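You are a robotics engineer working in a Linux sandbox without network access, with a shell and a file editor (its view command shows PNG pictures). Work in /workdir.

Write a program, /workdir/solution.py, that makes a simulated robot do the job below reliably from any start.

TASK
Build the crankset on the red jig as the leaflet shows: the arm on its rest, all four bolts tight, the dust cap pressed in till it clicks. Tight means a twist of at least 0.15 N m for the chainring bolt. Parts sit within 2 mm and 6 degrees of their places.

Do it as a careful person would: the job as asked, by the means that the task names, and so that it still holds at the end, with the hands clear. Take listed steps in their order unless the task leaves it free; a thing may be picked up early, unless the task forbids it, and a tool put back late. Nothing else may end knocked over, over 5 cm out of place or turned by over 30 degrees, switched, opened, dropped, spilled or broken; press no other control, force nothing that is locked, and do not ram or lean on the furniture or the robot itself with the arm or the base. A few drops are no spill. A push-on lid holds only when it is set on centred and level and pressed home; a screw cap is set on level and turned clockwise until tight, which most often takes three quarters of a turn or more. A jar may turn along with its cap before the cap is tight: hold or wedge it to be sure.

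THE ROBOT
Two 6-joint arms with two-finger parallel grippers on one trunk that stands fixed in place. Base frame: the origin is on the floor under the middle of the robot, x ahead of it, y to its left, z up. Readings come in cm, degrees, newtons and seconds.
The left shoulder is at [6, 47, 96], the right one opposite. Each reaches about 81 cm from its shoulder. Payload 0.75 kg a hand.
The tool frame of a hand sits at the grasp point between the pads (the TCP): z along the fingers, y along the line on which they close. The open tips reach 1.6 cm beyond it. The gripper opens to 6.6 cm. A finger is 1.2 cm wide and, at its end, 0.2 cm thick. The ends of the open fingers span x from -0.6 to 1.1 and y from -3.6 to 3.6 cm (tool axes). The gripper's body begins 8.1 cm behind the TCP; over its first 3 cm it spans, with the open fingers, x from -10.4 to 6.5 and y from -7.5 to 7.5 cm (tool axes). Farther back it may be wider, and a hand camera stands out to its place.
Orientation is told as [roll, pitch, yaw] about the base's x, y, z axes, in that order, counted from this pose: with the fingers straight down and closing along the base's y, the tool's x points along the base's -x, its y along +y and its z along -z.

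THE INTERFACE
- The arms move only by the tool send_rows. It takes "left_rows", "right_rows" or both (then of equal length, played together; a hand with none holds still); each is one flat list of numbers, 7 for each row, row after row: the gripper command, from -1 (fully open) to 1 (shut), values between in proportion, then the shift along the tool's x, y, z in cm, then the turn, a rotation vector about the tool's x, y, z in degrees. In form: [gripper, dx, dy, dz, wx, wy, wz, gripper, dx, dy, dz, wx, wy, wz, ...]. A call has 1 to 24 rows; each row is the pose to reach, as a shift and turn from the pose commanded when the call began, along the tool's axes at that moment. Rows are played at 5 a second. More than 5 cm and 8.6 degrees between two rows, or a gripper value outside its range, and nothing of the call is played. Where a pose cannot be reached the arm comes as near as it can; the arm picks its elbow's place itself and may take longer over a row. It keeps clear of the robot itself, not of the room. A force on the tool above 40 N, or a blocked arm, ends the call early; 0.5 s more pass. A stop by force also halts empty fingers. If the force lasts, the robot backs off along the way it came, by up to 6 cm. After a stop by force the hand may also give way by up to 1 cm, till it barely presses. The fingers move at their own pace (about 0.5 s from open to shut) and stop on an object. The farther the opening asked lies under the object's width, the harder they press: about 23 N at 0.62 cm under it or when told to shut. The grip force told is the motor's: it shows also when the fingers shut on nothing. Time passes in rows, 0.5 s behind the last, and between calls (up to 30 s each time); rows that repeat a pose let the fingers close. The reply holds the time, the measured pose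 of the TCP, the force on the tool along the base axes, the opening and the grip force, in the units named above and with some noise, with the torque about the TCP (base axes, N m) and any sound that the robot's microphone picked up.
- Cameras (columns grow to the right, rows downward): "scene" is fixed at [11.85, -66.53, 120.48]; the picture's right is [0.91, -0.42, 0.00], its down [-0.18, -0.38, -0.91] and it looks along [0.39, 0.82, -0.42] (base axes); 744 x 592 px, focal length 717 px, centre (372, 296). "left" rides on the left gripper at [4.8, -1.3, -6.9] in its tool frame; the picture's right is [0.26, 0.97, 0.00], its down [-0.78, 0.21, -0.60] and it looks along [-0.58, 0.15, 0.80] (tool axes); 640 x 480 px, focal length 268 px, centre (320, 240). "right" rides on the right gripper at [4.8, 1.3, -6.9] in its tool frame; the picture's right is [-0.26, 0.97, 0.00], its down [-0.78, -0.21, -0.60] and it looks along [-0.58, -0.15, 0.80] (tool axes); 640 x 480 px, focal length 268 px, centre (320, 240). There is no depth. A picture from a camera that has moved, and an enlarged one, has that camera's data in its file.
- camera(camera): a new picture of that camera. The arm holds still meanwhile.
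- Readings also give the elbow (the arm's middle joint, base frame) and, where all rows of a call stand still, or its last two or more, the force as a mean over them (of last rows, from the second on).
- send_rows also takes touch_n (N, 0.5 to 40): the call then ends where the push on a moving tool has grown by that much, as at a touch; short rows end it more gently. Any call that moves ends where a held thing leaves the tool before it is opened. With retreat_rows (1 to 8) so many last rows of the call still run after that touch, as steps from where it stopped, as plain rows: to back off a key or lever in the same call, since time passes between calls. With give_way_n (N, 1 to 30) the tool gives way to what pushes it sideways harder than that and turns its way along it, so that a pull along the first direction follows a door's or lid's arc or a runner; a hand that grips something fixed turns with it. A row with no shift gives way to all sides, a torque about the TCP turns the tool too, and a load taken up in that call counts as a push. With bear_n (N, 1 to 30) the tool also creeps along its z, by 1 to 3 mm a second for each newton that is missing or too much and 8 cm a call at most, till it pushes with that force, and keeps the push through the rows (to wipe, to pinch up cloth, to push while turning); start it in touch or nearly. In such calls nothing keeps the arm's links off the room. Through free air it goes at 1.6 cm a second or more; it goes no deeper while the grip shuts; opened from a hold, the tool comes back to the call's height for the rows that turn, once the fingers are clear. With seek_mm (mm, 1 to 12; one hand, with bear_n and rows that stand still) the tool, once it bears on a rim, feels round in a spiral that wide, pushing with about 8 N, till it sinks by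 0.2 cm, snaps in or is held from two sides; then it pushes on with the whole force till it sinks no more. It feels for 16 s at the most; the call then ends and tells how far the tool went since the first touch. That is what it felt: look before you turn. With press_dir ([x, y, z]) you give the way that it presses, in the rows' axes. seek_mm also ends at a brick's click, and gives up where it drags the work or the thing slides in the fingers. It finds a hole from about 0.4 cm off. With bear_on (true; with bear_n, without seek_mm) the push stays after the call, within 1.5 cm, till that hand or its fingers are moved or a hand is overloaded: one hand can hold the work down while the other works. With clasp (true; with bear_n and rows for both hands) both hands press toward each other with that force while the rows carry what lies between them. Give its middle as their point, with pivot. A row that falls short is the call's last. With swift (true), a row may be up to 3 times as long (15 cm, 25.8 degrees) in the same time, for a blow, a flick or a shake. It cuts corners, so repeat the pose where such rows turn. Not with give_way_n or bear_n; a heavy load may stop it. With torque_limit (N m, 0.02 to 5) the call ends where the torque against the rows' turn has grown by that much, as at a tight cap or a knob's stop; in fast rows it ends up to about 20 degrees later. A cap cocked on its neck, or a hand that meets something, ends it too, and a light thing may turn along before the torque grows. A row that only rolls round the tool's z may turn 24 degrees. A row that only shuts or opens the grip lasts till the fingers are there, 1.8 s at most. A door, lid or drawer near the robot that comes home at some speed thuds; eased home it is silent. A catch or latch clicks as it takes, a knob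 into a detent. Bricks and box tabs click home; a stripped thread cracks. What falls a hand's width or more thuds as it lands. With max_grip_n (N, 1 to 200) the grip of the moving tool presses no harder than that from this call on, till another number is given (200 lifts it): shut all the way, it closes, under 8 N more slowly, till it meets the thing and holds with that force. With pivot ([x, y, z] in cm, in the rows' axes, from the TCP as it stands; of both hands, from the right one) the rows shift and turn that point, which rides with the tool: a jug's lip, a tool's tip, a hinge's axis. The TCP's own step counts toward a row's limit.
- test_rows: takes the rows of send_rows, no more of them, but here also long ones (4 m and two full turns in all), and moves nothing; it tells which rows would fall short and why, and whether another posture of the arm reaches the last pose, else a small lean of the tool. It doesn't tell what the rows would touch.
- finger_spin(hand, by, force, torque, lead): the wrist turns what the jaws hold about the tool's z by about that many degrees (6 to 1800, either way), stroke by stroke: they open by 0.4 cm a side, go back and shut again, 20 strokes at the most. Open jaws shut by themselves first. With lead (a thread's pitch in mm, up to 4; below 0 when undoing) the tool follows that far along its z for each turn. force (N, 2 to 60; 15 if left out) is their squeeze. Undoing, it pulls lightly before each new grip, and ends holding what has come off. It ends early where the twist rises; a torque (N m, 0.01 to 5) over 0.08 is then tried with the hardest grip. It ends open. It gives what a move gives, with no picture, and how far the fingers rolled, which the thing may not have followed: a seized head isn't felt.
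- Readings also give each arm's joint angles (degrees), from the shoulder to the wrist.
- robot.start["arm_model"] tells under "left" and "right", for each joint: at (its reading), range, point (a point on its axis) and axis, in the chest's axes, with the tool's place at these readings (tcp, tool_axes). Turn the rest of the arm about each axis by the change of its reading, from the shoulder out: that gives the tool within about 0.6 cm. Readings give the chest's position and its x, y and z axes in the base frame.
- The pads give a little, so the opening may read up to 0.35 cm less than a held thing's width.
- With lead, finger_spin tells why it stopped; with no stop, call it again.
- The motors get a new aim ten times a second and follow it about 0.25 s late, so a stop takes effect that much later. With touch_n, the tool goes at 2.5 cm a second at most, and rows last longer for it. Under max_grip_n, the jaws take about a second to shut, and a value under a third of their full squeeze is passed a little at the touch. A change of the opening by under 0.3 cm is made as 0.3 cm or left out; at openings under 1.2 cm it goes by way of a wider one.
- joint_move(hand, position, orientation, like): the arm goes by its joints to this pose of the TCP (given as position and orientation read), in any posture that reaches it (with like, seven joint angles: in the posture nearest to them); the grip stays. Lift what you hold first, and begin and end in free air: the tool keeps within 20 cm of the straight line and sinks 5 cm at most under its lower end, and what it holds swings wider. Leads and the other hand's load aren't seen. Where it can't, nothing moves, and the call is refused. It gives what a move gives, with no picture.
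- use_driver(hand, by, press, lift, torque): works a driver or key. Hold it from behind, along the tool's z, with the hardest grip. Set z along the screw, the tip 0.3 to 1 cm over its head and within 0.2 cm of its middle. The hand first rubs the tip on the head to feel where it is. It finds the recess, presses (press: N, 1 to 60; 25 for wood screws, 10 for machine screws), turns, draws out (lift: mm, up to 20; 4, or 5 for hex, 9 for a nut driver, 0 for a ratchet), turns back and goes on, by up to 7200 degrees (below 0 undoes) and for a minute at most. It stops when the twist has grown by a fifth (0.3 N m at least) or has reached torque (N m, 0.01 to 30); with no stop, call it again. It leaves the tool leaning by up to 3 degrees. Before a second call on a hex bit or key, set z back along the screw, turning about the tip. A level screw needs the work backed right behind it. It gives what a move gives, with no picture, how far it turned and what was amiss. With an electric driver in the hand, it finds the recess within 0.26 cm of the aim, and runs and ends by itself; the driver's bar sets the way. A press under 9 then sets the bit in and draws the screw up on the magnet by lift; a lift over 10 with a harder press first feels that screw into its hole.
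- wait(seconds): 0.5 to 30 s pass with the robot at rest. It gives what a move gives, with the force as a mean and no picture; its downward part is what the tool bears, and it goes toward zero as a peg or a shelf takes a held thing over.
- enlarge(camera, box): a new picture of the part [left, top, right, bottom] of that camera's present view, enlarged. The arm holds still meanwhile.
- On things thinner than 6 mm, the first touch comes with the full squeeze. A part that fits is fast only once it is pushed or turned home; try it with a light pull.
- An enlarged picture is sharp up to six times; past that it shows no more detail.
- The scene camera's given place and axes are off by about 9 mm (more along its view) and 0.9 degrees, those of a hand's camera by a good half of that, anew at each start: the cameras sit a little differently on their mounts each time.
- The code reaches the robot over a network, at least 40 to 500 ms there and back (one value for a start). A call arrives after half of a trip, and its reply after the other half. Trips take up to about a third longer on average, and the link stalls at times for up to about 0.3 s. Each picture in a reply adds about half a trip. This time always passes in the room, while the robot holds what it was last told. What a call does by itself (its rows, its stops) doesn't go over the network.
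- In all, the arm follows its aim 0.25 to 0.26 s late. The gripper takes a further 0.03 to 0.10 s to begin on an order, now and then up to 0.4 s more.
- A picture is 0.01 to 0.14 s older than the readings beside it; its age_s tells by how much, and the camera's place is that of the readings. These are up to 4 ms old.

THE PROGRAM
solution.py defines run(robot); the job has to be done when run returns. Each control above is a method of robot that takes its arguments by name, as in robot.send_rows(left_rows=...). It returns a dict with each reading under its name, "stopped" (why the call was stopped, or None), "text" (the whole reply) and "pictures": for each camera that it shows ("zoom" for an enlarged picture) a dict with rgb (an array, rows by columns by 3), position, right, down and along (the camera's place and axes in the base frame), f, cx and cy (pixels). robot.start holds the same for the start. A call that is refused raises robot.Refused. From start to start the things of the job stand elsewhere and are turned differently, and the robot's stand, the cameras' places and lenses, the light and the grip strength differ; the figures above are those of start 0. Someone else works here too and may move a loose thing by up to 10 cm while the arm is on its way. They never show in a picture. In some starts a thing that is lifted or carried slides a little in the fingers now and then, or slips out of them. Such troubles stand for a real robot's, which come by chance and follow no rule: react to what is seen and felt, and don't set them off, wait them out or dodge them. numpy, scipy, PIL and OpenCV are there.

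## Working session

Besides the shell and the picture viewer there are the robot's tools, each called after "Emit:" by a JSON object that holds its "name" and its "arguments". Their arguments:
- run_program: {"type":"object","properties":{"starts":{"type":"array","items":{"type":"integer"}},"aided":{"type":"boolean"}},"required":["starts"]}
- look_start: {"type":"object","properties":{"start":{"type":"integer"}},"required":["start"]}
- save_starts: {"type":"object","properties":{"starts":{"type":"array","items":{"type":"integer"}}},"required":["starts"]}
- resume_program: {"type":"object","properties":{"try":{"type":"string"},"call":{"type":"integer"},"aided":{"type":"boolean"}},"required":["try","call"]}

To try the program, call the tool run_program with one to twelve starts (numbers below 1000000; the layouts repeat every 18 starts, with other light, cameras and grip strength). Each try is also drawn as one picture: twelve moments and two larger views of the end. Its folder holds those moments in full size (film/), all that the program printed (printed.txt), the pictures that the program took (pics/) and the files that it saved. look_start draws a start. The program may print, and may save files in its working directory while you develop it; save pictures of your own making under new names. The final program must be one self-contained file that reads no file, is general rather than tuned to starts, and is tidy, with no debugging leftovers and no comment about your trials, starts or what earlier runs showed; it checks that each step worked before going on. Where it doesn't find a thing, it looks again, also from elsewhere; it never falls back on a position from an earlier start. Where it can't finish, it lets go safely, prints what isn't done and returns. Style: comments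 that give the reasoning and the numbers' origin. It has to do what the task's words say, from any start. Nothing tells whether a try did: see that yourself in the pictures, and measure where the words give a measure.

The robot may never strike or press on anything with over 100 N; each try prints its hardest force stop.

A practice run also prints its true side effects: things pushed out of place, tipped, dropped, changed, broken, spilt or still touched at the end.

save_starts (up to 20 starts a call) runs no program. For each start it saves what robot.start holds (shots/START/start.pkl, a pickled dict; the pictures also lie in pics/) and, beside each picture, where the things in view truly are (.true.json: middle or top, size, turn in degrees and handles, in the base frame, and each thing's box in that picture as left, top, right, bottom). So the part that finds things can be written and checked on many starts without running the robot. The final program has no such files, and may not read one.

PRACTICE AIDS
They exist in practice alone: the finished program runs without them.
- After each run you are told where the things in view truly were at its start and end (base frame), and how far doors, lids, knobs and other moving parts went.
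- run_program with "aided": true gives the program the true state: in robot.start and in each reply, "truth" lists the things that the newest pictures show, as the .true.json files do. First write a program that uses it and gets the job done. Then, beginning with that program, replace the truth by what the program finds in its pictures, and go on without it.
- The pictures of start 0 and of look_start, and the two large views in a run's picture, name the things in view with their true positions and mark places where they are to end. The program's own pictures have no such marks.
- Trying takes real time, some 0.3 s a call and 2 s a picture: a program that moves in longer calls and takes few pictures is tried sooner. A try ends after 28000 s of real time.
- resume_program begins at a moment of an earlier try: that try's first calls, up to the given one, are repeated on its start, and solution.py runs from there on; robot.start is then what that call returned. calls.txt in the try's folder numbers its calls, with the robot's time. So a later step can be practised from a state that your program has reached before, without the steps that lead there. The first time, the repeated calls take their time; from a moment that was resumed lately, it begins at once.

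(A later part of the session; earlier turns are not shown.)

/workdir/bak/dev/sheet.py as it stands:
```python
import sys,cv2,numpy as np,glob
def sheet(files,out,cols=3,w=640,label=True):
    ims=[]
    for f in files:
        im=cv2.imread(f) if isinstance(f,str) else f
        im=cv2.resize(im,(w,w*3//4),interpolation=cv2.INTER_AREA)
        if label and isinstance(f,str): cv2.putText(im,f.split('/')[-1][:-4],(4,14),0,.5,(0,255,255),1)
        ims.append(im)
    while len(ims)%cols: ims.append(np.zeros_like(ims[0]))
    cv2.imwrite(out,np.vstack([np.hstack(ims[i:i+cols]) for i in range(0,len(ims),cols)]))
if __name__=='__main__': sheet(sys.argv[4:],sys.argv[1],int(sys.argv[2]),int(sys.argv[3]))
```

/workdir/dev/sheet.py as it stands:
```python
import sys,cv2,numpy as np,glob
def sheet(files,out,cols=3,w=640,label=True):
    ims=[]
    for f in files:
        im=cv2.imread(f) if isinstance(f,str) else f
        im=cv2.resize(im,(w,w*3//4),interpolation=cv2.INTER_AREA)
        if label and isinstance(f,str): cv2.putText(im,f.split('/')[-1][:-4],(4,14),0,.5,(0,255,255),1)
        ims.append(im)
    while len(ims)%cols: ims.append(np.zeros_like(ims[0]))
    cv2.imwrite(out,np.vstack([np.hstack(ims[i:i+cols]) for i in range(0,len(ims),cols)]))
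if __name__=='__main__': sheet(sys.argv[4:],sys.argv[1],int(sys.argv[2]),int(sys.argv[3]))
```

```bash
cd /workdir; rm -f /tmp/a.png; python3 dev/sheet.py /tmp/a.png 4 400 $(ls runs/036_start15/v*holder.jpg | sed -n '1p;2p;10p;19p') $(ls runs/036_start9/v*holder.jpg | sed -n '1p;2p;10p;$p') $(ls runs/036_start10/v*holder.jpg | sed -n '1p;2p;3p;$p'); grep "sunk\|key over\|key tap" runs/036_start15/dbg.txt | head -24 | cut -c1-120
```

```text
[27 56 1m] == 24 handing the hex key over
[48 97 3m]   key over [0. 0. 0.] [-0.01 -0.    0.06  0.16]
[50 98 3m]     sunk 4.657 [ 0.01 -0.05  0.24  0.16]
[51 99 3m]     sunk 4.178 [ 0.09 -0.04  0.72  0.04]
[52 100 3m]   key tap 4.163 []
[53 102 3m]   key over [-0.11  0.1   0.  ] [ 0.07 -0.18  0.08  0.05]
[55 104 3m]     sunk 4.259 [ 0.01 -0.11  0.2   0.14]
[56 105 3m]   key tap 4.257 []
[57 107 3m]   key over [ 0.02 -0.21  0.  ] [-0.03 -0.11  0.07 -0.25]
[59 108 3m]     sunk 4.344 [-0.08 -0.08  0.21 -0.27]
[60 109 3m]   key tap 4.266 []
[61 111 3m]   key over [0.16 0.21 0.  ] [-0.02 -0.15  0.04 -0.23]
[63 112 3m]     sunk 4.271 [ 0.06 -0.04  0.3  -0.16]
[64 113 3m]   key tap 4.263 []
[65 115 3m]   key over [-0.3  -0.05  0.  ] [ 0.05  0.04 -0.03  0.16]
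[67 117 3m]     sunk 4.348 [0.02 0.04 0.21 0.14]
[68 118 3m]   key tap 4.273 []
[69 119 3m]   key over [ 0.28 -0.18  0.  ] [ 0.   -0.04 -0.    0.28]
[71 121 3m]     sunk 4.279 [0.02 0.03 0.29 0.35]
[72 122 3m]   key tap 4.268 []
[73 124 3m]   key over [-0.1   0.35  0.  ] [ 0.04  0.08 -0.01 -0.05]
[75 125 3m]   key tap 4.452 []
[76 127 4m]   key over [-0.18 -0.35  0.  ] [-0.    0.1   0.08  0.14]
[78 129 4m]     sunk 4.362 [-0.07  0.    0.39  0.12]
```

View /tmp/a.png

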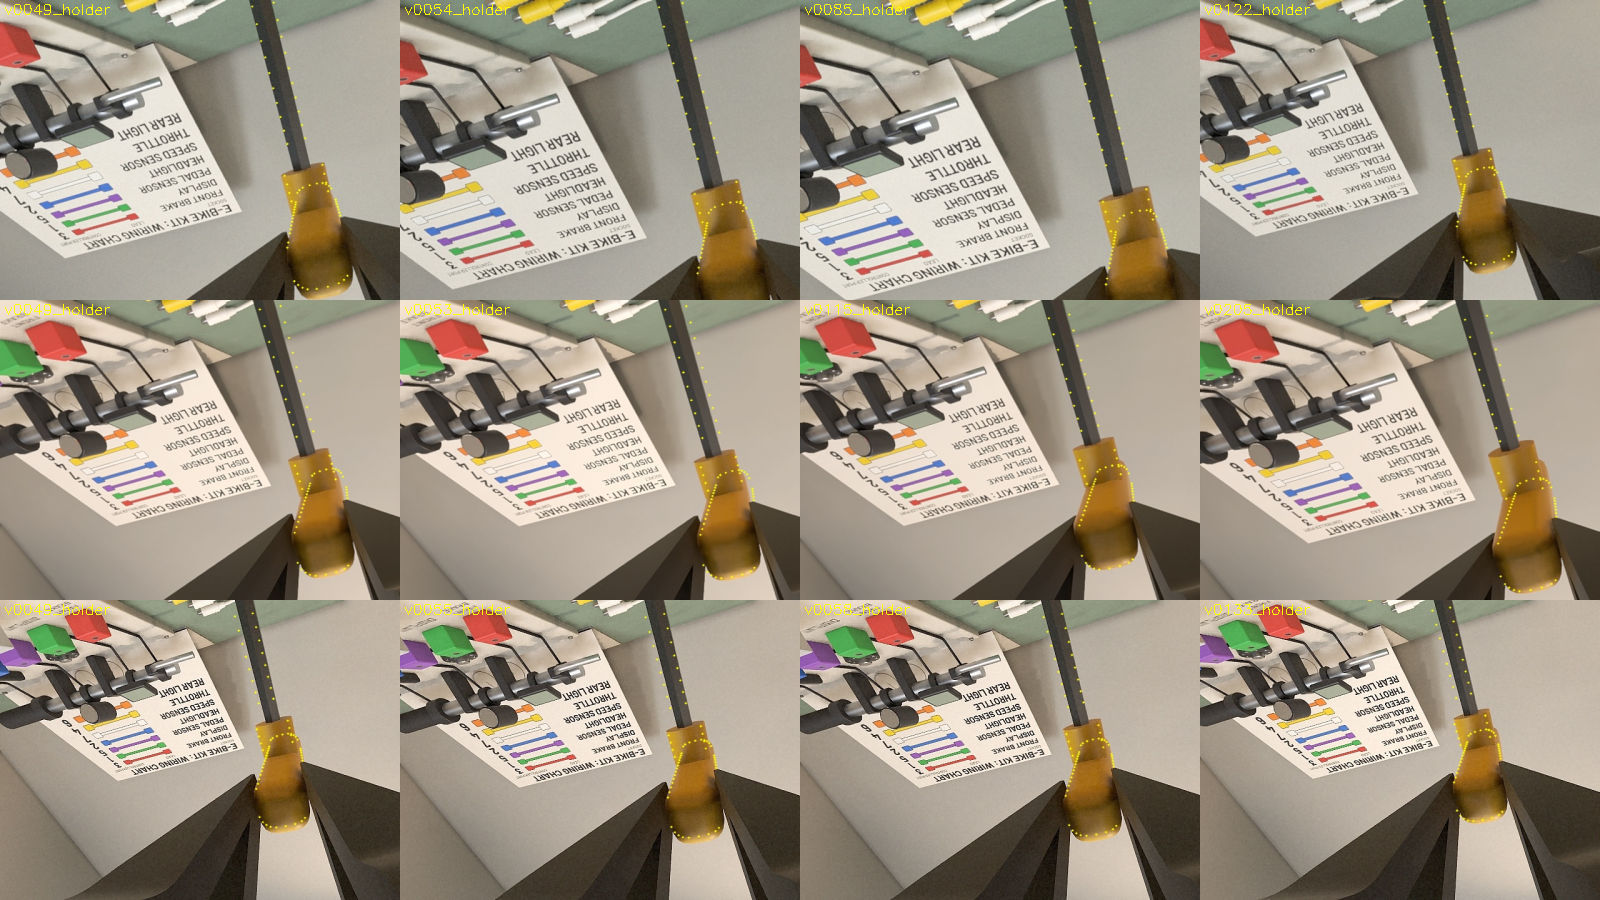

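```bash
cd /workdir && mkdir -p bak/src_036 && cp src/*.py bak/src_036/ && wc -l src/*.py && cat src/j_key.py
```

```text
    92 src/a_geom.py
    87 src/b_kin.py
   329 src/c_vision.py
   320 src/d_shapes.py
   154 src/e_calib.py
    94 src/f_room.py
   362 src/g_arm.py
   218 src/h_survey.py
   302 src/i_handle.py
   281 src/j_key.py
   504 src/k_job.py
    13 src/z_run.py
  2756 total
# ---------------------------------------------------------------------------------------------
# The hex key.  Only the right arm reaches its holder and only the left one the jig, so it is
# handed over: the right hand takes the handle's end from the side, the left its middle.  The left
# hand leans, so that its camera sees the tip past the handle and so that it reaches farther.
# ---------------------------------------------------------------------------------------------

HANDLE = shift(z=HANDLE_HEIGHT)
RIGHT_ON_KEY = grasp_at(np.array([-2.3, 0, 10.45]), 0, 82)
LEFT_ON_KEY = np.array([shift(0.3) @ HANDLE @ tool_axes(180, lean) @ shift(-0.32, 0, -0.9)
                        for lean in range(22, 33, 2)])
KEY_REACH = 62 + 0.5 * np.arange(6)  # how far from the shoulder each of these turns a bolt with ease
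TIP_ROW = 36  # any higher in the picture, a bolt's head is cut off; lower, the handle hides it
ROWS_A_CM = 20
MEETING = flat(32, 1, TABLE + 11, 68)  # easy for both arms, and the tip clears the crankset
KEY_OPENING = KEY.width + 2.0
# The key has 6 degrees of play either way.  Once a head is seated, its twist grows by some
# 0.005 N m a degree.  Friction and side loads blur the reading by up to 0.1 N m.
KEY_PLAY, TWIST_STEPS = 6.5, np.arange(7, 57, 7)
TWIST = 0.3  # N m, twice what is asked


def swung(tool, point, angle, height):
    """A tool pose turned about the upright through `point` (tool frame), and raised."""
    axis = shift(*apply(tool, point))
    return raised(axis @ turn(2, angle) @ inv(axis) @ tool, height)


class Mechanic(Handler):
    def __init__(self, robot):
        super().__init__(robot)
        self.board = self.left_to_right = None
        self.key_is_out = False

    def has_key(self, arm):
        return arm.load is not None and arm.load.kind is KEY

    def take_key(self):
        arm, stand = self.right, self.board @ KEY_STAND
        self.park(self.left)
        if arm.bend > 0:
            self.park(arm)
            arm.bend = -1
            arm.anchor(LEVEL_HAND)
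        target = stand @ RIGHT_ON_KEY
        arm.go(raised(target, 8), raised(target, 3.5), opening=KEY_OPENING)
        arm.go(raised(target, 2), raised(target, 1), target, pace=1.5)
        arm.grip(0)
        dbg("  key gripped", arm.miss(target, TIP), arm.width)  # DEV
        if not self.holds(arm, KEY):
            raise Mishap("the hex key is not in the fingers")
        arm.load, arm.held, self.key_is_out = Part(KEY, stand), inv(arm.tool) @ stand, True
        arm.go(raised(arm.tool, 2), raised(arm.tool, 6), raised(arm.tool, 10), pace=1.5, free=False)

    def see_key(self, arm, guess, spread):
        """The key's pose, as this arm's camera sees it."""
        view = arm.look()
        found = find(view, about(key_shape, HANDLE), guess @ HANDLE,
                     (spread, spread, spread, 1, 1.5, 1.5), count=1200)
        show("key", view, (key_shape, found.pose @ inv(HANDLE)))  # DEV
        dbg("  key", found.share, to_steps(inv(guess @ HANDLE) @ found.pose))  # DEV
        if found.share < 0.4:
            raise Mishap("the hex key is not to be seen")
        return found.pose @ inv(HANDLE)

    def hold_key(self, arm, key, grasp):
        """The pads square the handle, but leave it where it is along them."""
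        off = to_steps(inv(arm.tool) @ key @ grasp) * (1, 0, 1, 0, 1, 0)
        arm.held = from_steps(off) @ inv(grasp)

    def pass_key(self, giver, taker, key, grasp):
        """The taker comes along its fingers; the giver lets go only when the taker holds."""
        taker.go(key @ grasp @ shift(z=-2), key @ grasp, pace=1.5)
        taker.grip(0)
        dbg("  passed", to_steps(inv(taker.tool) @ key @ grasp), taker.width)  # DEV
        if not self.holds(taker, KEY):
            raise Mishap("the hex key was not handed over")
        self.hold_key(taker, key, grasp)
        taker.load, giver.load = giver.load, None
        giver.grip(KEY_OPENING)
        giver.go(giver.tool @ shift(z=-2), giver.tool @ shift(z=-5), pace=2, free=False)

    def tip_row(self, grasp):
        """Where in the left hand's picture the key's tip shows."""
        (f, centre), tip = self.left.lens, inv(grasp @ self.left.mount)[..., :3, 3]
        return centre[1] + f * tip[..., 1] / tip[..., 2]

    def key_to_left(self):
        """The left hand leans as lets its camera see the tip best, or more if a bolt is far."""
        left, right = self.arms
        if not self.has_key(right):
            raise Unreachable("the hex key is not at hand")
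        reach = max(left.reach(part.pose[:3, 3]) for part in self.parts if part.fitted and part.kind is BOLT)
        grasp = LEFT_ON_KEY[max(np.argmin(np.abs(self.tip_row(LEFT_ON_KEY) - TIP_ROW)),
                                np.searchsorted(KEY_REACH[:-1], reach))]
        dbg("  key reach", reach, self.tip_row(grasp))  # DEV
        right.go(MEETING @ inv(right.held))
        key = right.tool @ right.held
        left.go(raised(key @ grasp @ shift(z=-7), 3), key @ grasp @ shift(z=-7), opening=KEY_OPENING)
        key = self.see_key(left, key, 0.6)
        left.go(key @ grasp @ shift(z=-5))
        key = self.see_key(left, key, 0.15)
        self.left_to_right = right.tool @ right.held @ inv(key)
        self.pass_key(right, left, key, grasp)
        right.go(right.tool @ shift(z=-6))

    def see_head(self, view, bolt, heights=(0.0,)):
        """The pose of a bolt at one of these heights over `bolt`, x toward a corner of its recess."""
        found = max((find(view, crown_shape, raised(bolt, z), (0.13, 0.13, 0.01, 0.1, 0.1, 0.01))
                     for z in heights), key=lambda f: f.share)
        dbg("  crown", found.share, found.seen)  # DEV
        if found.share < 0.3 or found.seen < 30:  # glare may wipe out much of its rim
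            raise Mishap("a bolt's head is not to be seen")
        poses = np.array([found.pose @ turn(2, yaw) for yaw in range(0, 60, 3)])
        scores = [likeness(view, view.edges_of(recess_shape, pose), pose[None], 1)[0] for pose in poses]
        found = fit([view], lambda eye: np.vstack([head_shape(eye), recess_shape(eye)]),
                    poses[np.argmax(scores)], (0.03, 0.03, 0.003, 0.1, 0.1, 3), (3, 2, 2))
        dbg("  head", found.share, max(scores), found.pose[:3, 3] - bolt[:3, 3], "phase", yaw_of(found.pose) % 60)  # DEV
        return flat(*found.pose[:3, 3], yaw_of(found.pose))

    def see_tip(self, view):
        """The key sways in the fingers, about the pads."""
        arm = self.left
        pads = inv(arm.held) @ PADS
        found = find(view, about(key_shape, pads), view.tool @ PADS, (0.005, 0.005, 0.005, 0.5, 0.8, 0.01))
        dbg("  tip", found.share, to_steps(inv(view.tool @ PADS) @ found.pose))  # DEV
        if found.share > 0.4:
            arm.held = inv(view.tool) @ found.pose @ inv(pads)

    def key_on(self, bolt):
        """Of the key's six poses on a bolt's head, the one from which it turns far and with ease."""
        arm = self.left
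        keys = [bolt @ flat(0, 0, BOLT_LENGTH, yaw) for yaw in range(0, 360, 60)]
        tools = np.array([[key @ turn(2, -a) @ inv(arm.held) for a in (0, *TWIST_STEPS)] for key in keys])
        cost = np.maximum.accumulate(arm.strain(tools, 1.0), 1)[:, 2:] - 0.25 * TWIST_STEPS[1:]
        if not np.isfinite(cost.min()):
            raise Unreachable("the hex key does not reach a bolt")
        return keys[np.argmin(cost.min(1))]

    def aim_key(self, part, spin=0.0, anew=False):
        """Hold the tip beside a bolt's head, away from the crank's arm; measure both in one picture."""
        arm, key = self.left, self.key_on(part.pose @ turn(2, spin))
        back = np.clip((TIP_ROW - self.tip_row(inv(arm.held))) / ROWS_A_CM, 0, 1)
        sides = np.array([key @ shift(back, y, 0.6) for y in (-1.15, 1.15)])
        side = sides[np.argmax(clearance(self.room(part), np.zeros((1, 4)), sides).clip(0, 1.1))]
        arm.travel(self.room(), raised(side, 1.2) @ inv(arm.held), side @ inv(arm.held))
        if anew:
            self.look_at_load(arm, self.view_of_load(arm))
        view = arm.zoom(np.vstack([ball(key[:3, 3], 1.1), ball(apply(arm.tool @ arm.held, UP), 1.2)]))
        part.pose = self.see_head(view, part.pose)
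        self.see_tip(view)
        show("aim", view, (key_shape, view.tool @ arm.held), (head_shape, part.pose), (recess_shape, part.pose))  # DEV
        return flat(*apply(part.pose, BOLT_LENGTH * UP),
                    yaw_of(key) + wrap(yaw_of(part.pose) + spin - yaw_of(key), 60))

    def seat_key(self, part, inward):
        """Tap the key into a bolt's recess, 0.38 cm deep.  A picture leaves the head's place along
        the line of sight open; a touch on the spider beside it, 0.8 cm lower, tells that."""
        arm = self.left
        part.pose = raised(part.pose, TABLE + BOLT_SEAT - part.pose[2, 3])
        self.aim_key(part, anew=True)
        ledge = shift(*(1.45 * inward + (SHANK_LENGTH - BOLT_LENGTH) * UP)) @ self.key_on(part.pose)
        arm.travel(self.room(), raised(ledge, 1.8) @ inv(arm.held))
        arm.go(raised(ledge, 0.7) @ inv(arm.held), pace=1.0)
        depth = Tapper(arm, ledge @ inv(arm.held), arm.held[:3, 3]).feel(0.4)
        dbg("  felt", depth, "tilt", tilt_of(arm.tool @ arm.held))  # DEV
        if abs(depth) > 0.5:
            raise Mishap("the hex key has not found the spider")
        part.pose = raised(part.pose, -depth)
        for spin in (0, 0, 6, -6, 18, -18, 30):
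            mouth = self.aim_key(part, spin)
            arm.go(raised(mouth, 0.6) @ inv(arm.held), pace=1.0)
            tapper = Tapper(arm, mouth @ inv(arm.held), arm.held[:3, 3])
            if any(tapper.tap(0.3, 0.5)[2] > 0.2 for _ in range(6)):
                return
        raise Mishap("the hex key does not go into a bolt")

    def twist_key(self):
        """Turn the seated key step by step; gives the twist reached and how far the bolt went.

        The last wrist joint bears the twist, less by the cosine of the hand's lean.  A handle that
        pries the fingers apart tells as much: that takes the grip (over 20 N) times 1 cm of pad.
        """
        arm, start, width, twists = self.left, self.left.tool, self.left.width, [0.0]
        poses = np.array([swung(start, arm.held[:3, 3], -angle, -0.25) for angle in TWIST_STEPS])
        poses = poses[np.isfinite(np.maximum.accumulate(arm.strain(poses, 0.5)))]
        for aim in arm.commands(poses)[0]:
            arm.send([aim] * 3)
            twists.append(np.dot(arm.reply["left_ft_torque"], arm.tool[:3, 2]) / start[2, 2])
            dbg("   twist", twists[-1], "w", arm.width, "yaw", yaw_of(arm.tool @ arm.held), "lag", backward(arm.shoulder, aim)[5] - arm.q[5], -arm.miss(start, arm.held[:3, 3])[:3], TRUTH(apply(start, arm.held[:3, 3]))[:1])  # DEV
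            if arm.width > width + 0.15:
                twists += [TWIST] * 2
            if np.mean(twists[-2:]) >= TWIST:
                break
        return np.mean(twists[-2:]), max(arm.miss(start, TIP)[3] - KEY_PLAY, 0)

    def draw_key(self, part):
        """Under the least twist the key binds, and would lift the crankset off the jig.  So it is
        rocked about the middle of its play as it rises, and a picture has to show it free."""
        arm, start, tip = self.left, self.left.tool, self.left.held[:3, 3]
        for middle in KEY_PLAY + np.array([0, 2, -2, 4, -4]):
            rows = ([(middle / 2, 0), (middle, 0)]
                    + [(middle + 2.5 * (-1) ** (k // 2), 0.05 * k) for k in range(12)]
                    + [(middle, 0.8), (middle, 1.1)])
            arm.send(arm.commands([swung(start, tip, *row) for row in rows])[0])
            view = arm.zoom(ball(apply(part.pose, BOLT_LENGTH * UP), 1.7))
            down, up = (find(view, crown_shape, raised(part.pose, z), (0.06, 0.06, 0.03, 0.1, 0.1, 0.01))
                        for z in (0, arm.tool[2, 3] - start[2, 3]))
            show("out", view, (crown_shape, down.pose), (crown_shape, up.pose))  # DEV
            dbg("   out", down.share, up.share, TRUTH(part.pose[:3, 3])[:1])  # DEV
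            if up.share < max(down.share, 0.35):
                return
            arm.go(swung(start, tip, middle, 0.1), pace=0.3, free=False)
        arm.load = None
        arm.grip(KEY_OPENING)
        raise Unreachable("the hex key is stuck in a bolt")

    def key_to_right(self):
        left, right = self.arms
        if not self.has_key(left):
            return
        meeting = inv(self.left_to_right) @ MEETING
        left.travel(self.room(), meeting @ inv(left.held))
        self.look_at_load(left, self.view_of_load(left))
        key = self.left_to_right @ left.tool @ left.held
        right.go(key @ RIGHT_ON_KEY @ shift(z=-5), opening=KEY_OPENING)
        self.pass_key(left, right, key, RIGHT_ON_KEY)
        key = self.see_key(left, inv(self.left_to_right) @ right.tool @ right.held, 0.15)
        self.hold_key(right, self.left_to_right @ key, RIGHT_ON_KEY)

    def return_key(self):
        """The hand hides the holder from its camera, so the tip feels for the hole, in a spiral
        that stays on the holder's top.  Any but the lightest touch would swing it in the fingers."""
        arm = self.right
        if not self.key_is_out:
            return
        if not self.has_key(arm):
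            raise Unreachable("the hex key is not in the right hand")
        self.park(self.left)
        stand, level = self.board @ KEY_STAND, HOLDER_DEPTH + 0.6
        home = stand @ inv(arm.held)

        def height():
            return -arm.miss(home, arm.held[:3, 3])[2]

        arm.go(raised(home, 10), raised(home, level + 1))
        for aside in polar(0.15 * np.sqrt(np.arange(20)), 137.5 * np.arange(20)):
            over = shift(*aside) @ raised(home, level)
            arm.go(raised(over, 0.6), over, pace=0.4)
            dbg("  key over", aside, arm.miss(over, arm.held[:3, 3]))  # DEV
            show("holder", arm.zoom(ball(apply(stand, HOLDER_DEPTH * UP), 2)), (key_shape, arm.tool @ arm.held))  # DEV
            while height() > HOLDER_DEPTH - 0.7 and arm.sink(0.35) > 0.15:
                dbg("    sunk", height(), arm.miss(over, arm.held[:3, 3]))  # DEV
            dbg("  key tap", height(), TRUTH(apply(stand, 6 * UP)))  # DEV
            if height() <= HOLDER_DEPTH - 0.7:
                break
            level = height() + 0.3
        else:
            raise Mishap("the hex key does not go into its holder")
        arm.go(shift(*aside) @ raised(home, 0.3), pace=1.0, free=False)
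        arm.load, self.key_is_out = None, False
        arm.grip(KEY_OPENING)
        arm.go(raised(arm.tool, 3), raised(arm.tool, 6), free=False)
        self.see_key(arm, stand, 0.4)

    def abandon_key(self):
        """A key that will not go back is let go with its tip on the table or the empty board."""
        for arm in filter(self.has_key, self.arms):
            self.use(arm)
            if arm is self.left:
                places, cost = self.spots(Part(BOLT, np.eye(4)), [arm])
            else:
                places, cost = self.board @ shift(2, 0, BOARD_TOP)[None], np.zeros(1)
            tools = places[:, None] @ np.array([turn(2, a) @ inv(arm.held) for a in range(0, 360, 15)])
            cost = cost[:, None] + arm.strain(tools)
            target = tools[np.unravel_index(np.argmin(cost), cost.shape)]
            arm.go(raised(target, 9), raised(target, 2), target, pace=2)
            arm.load = None
            arm.grip(6.6)
            arm.go(arm.tool @ shift(z=-4), free=False)
```

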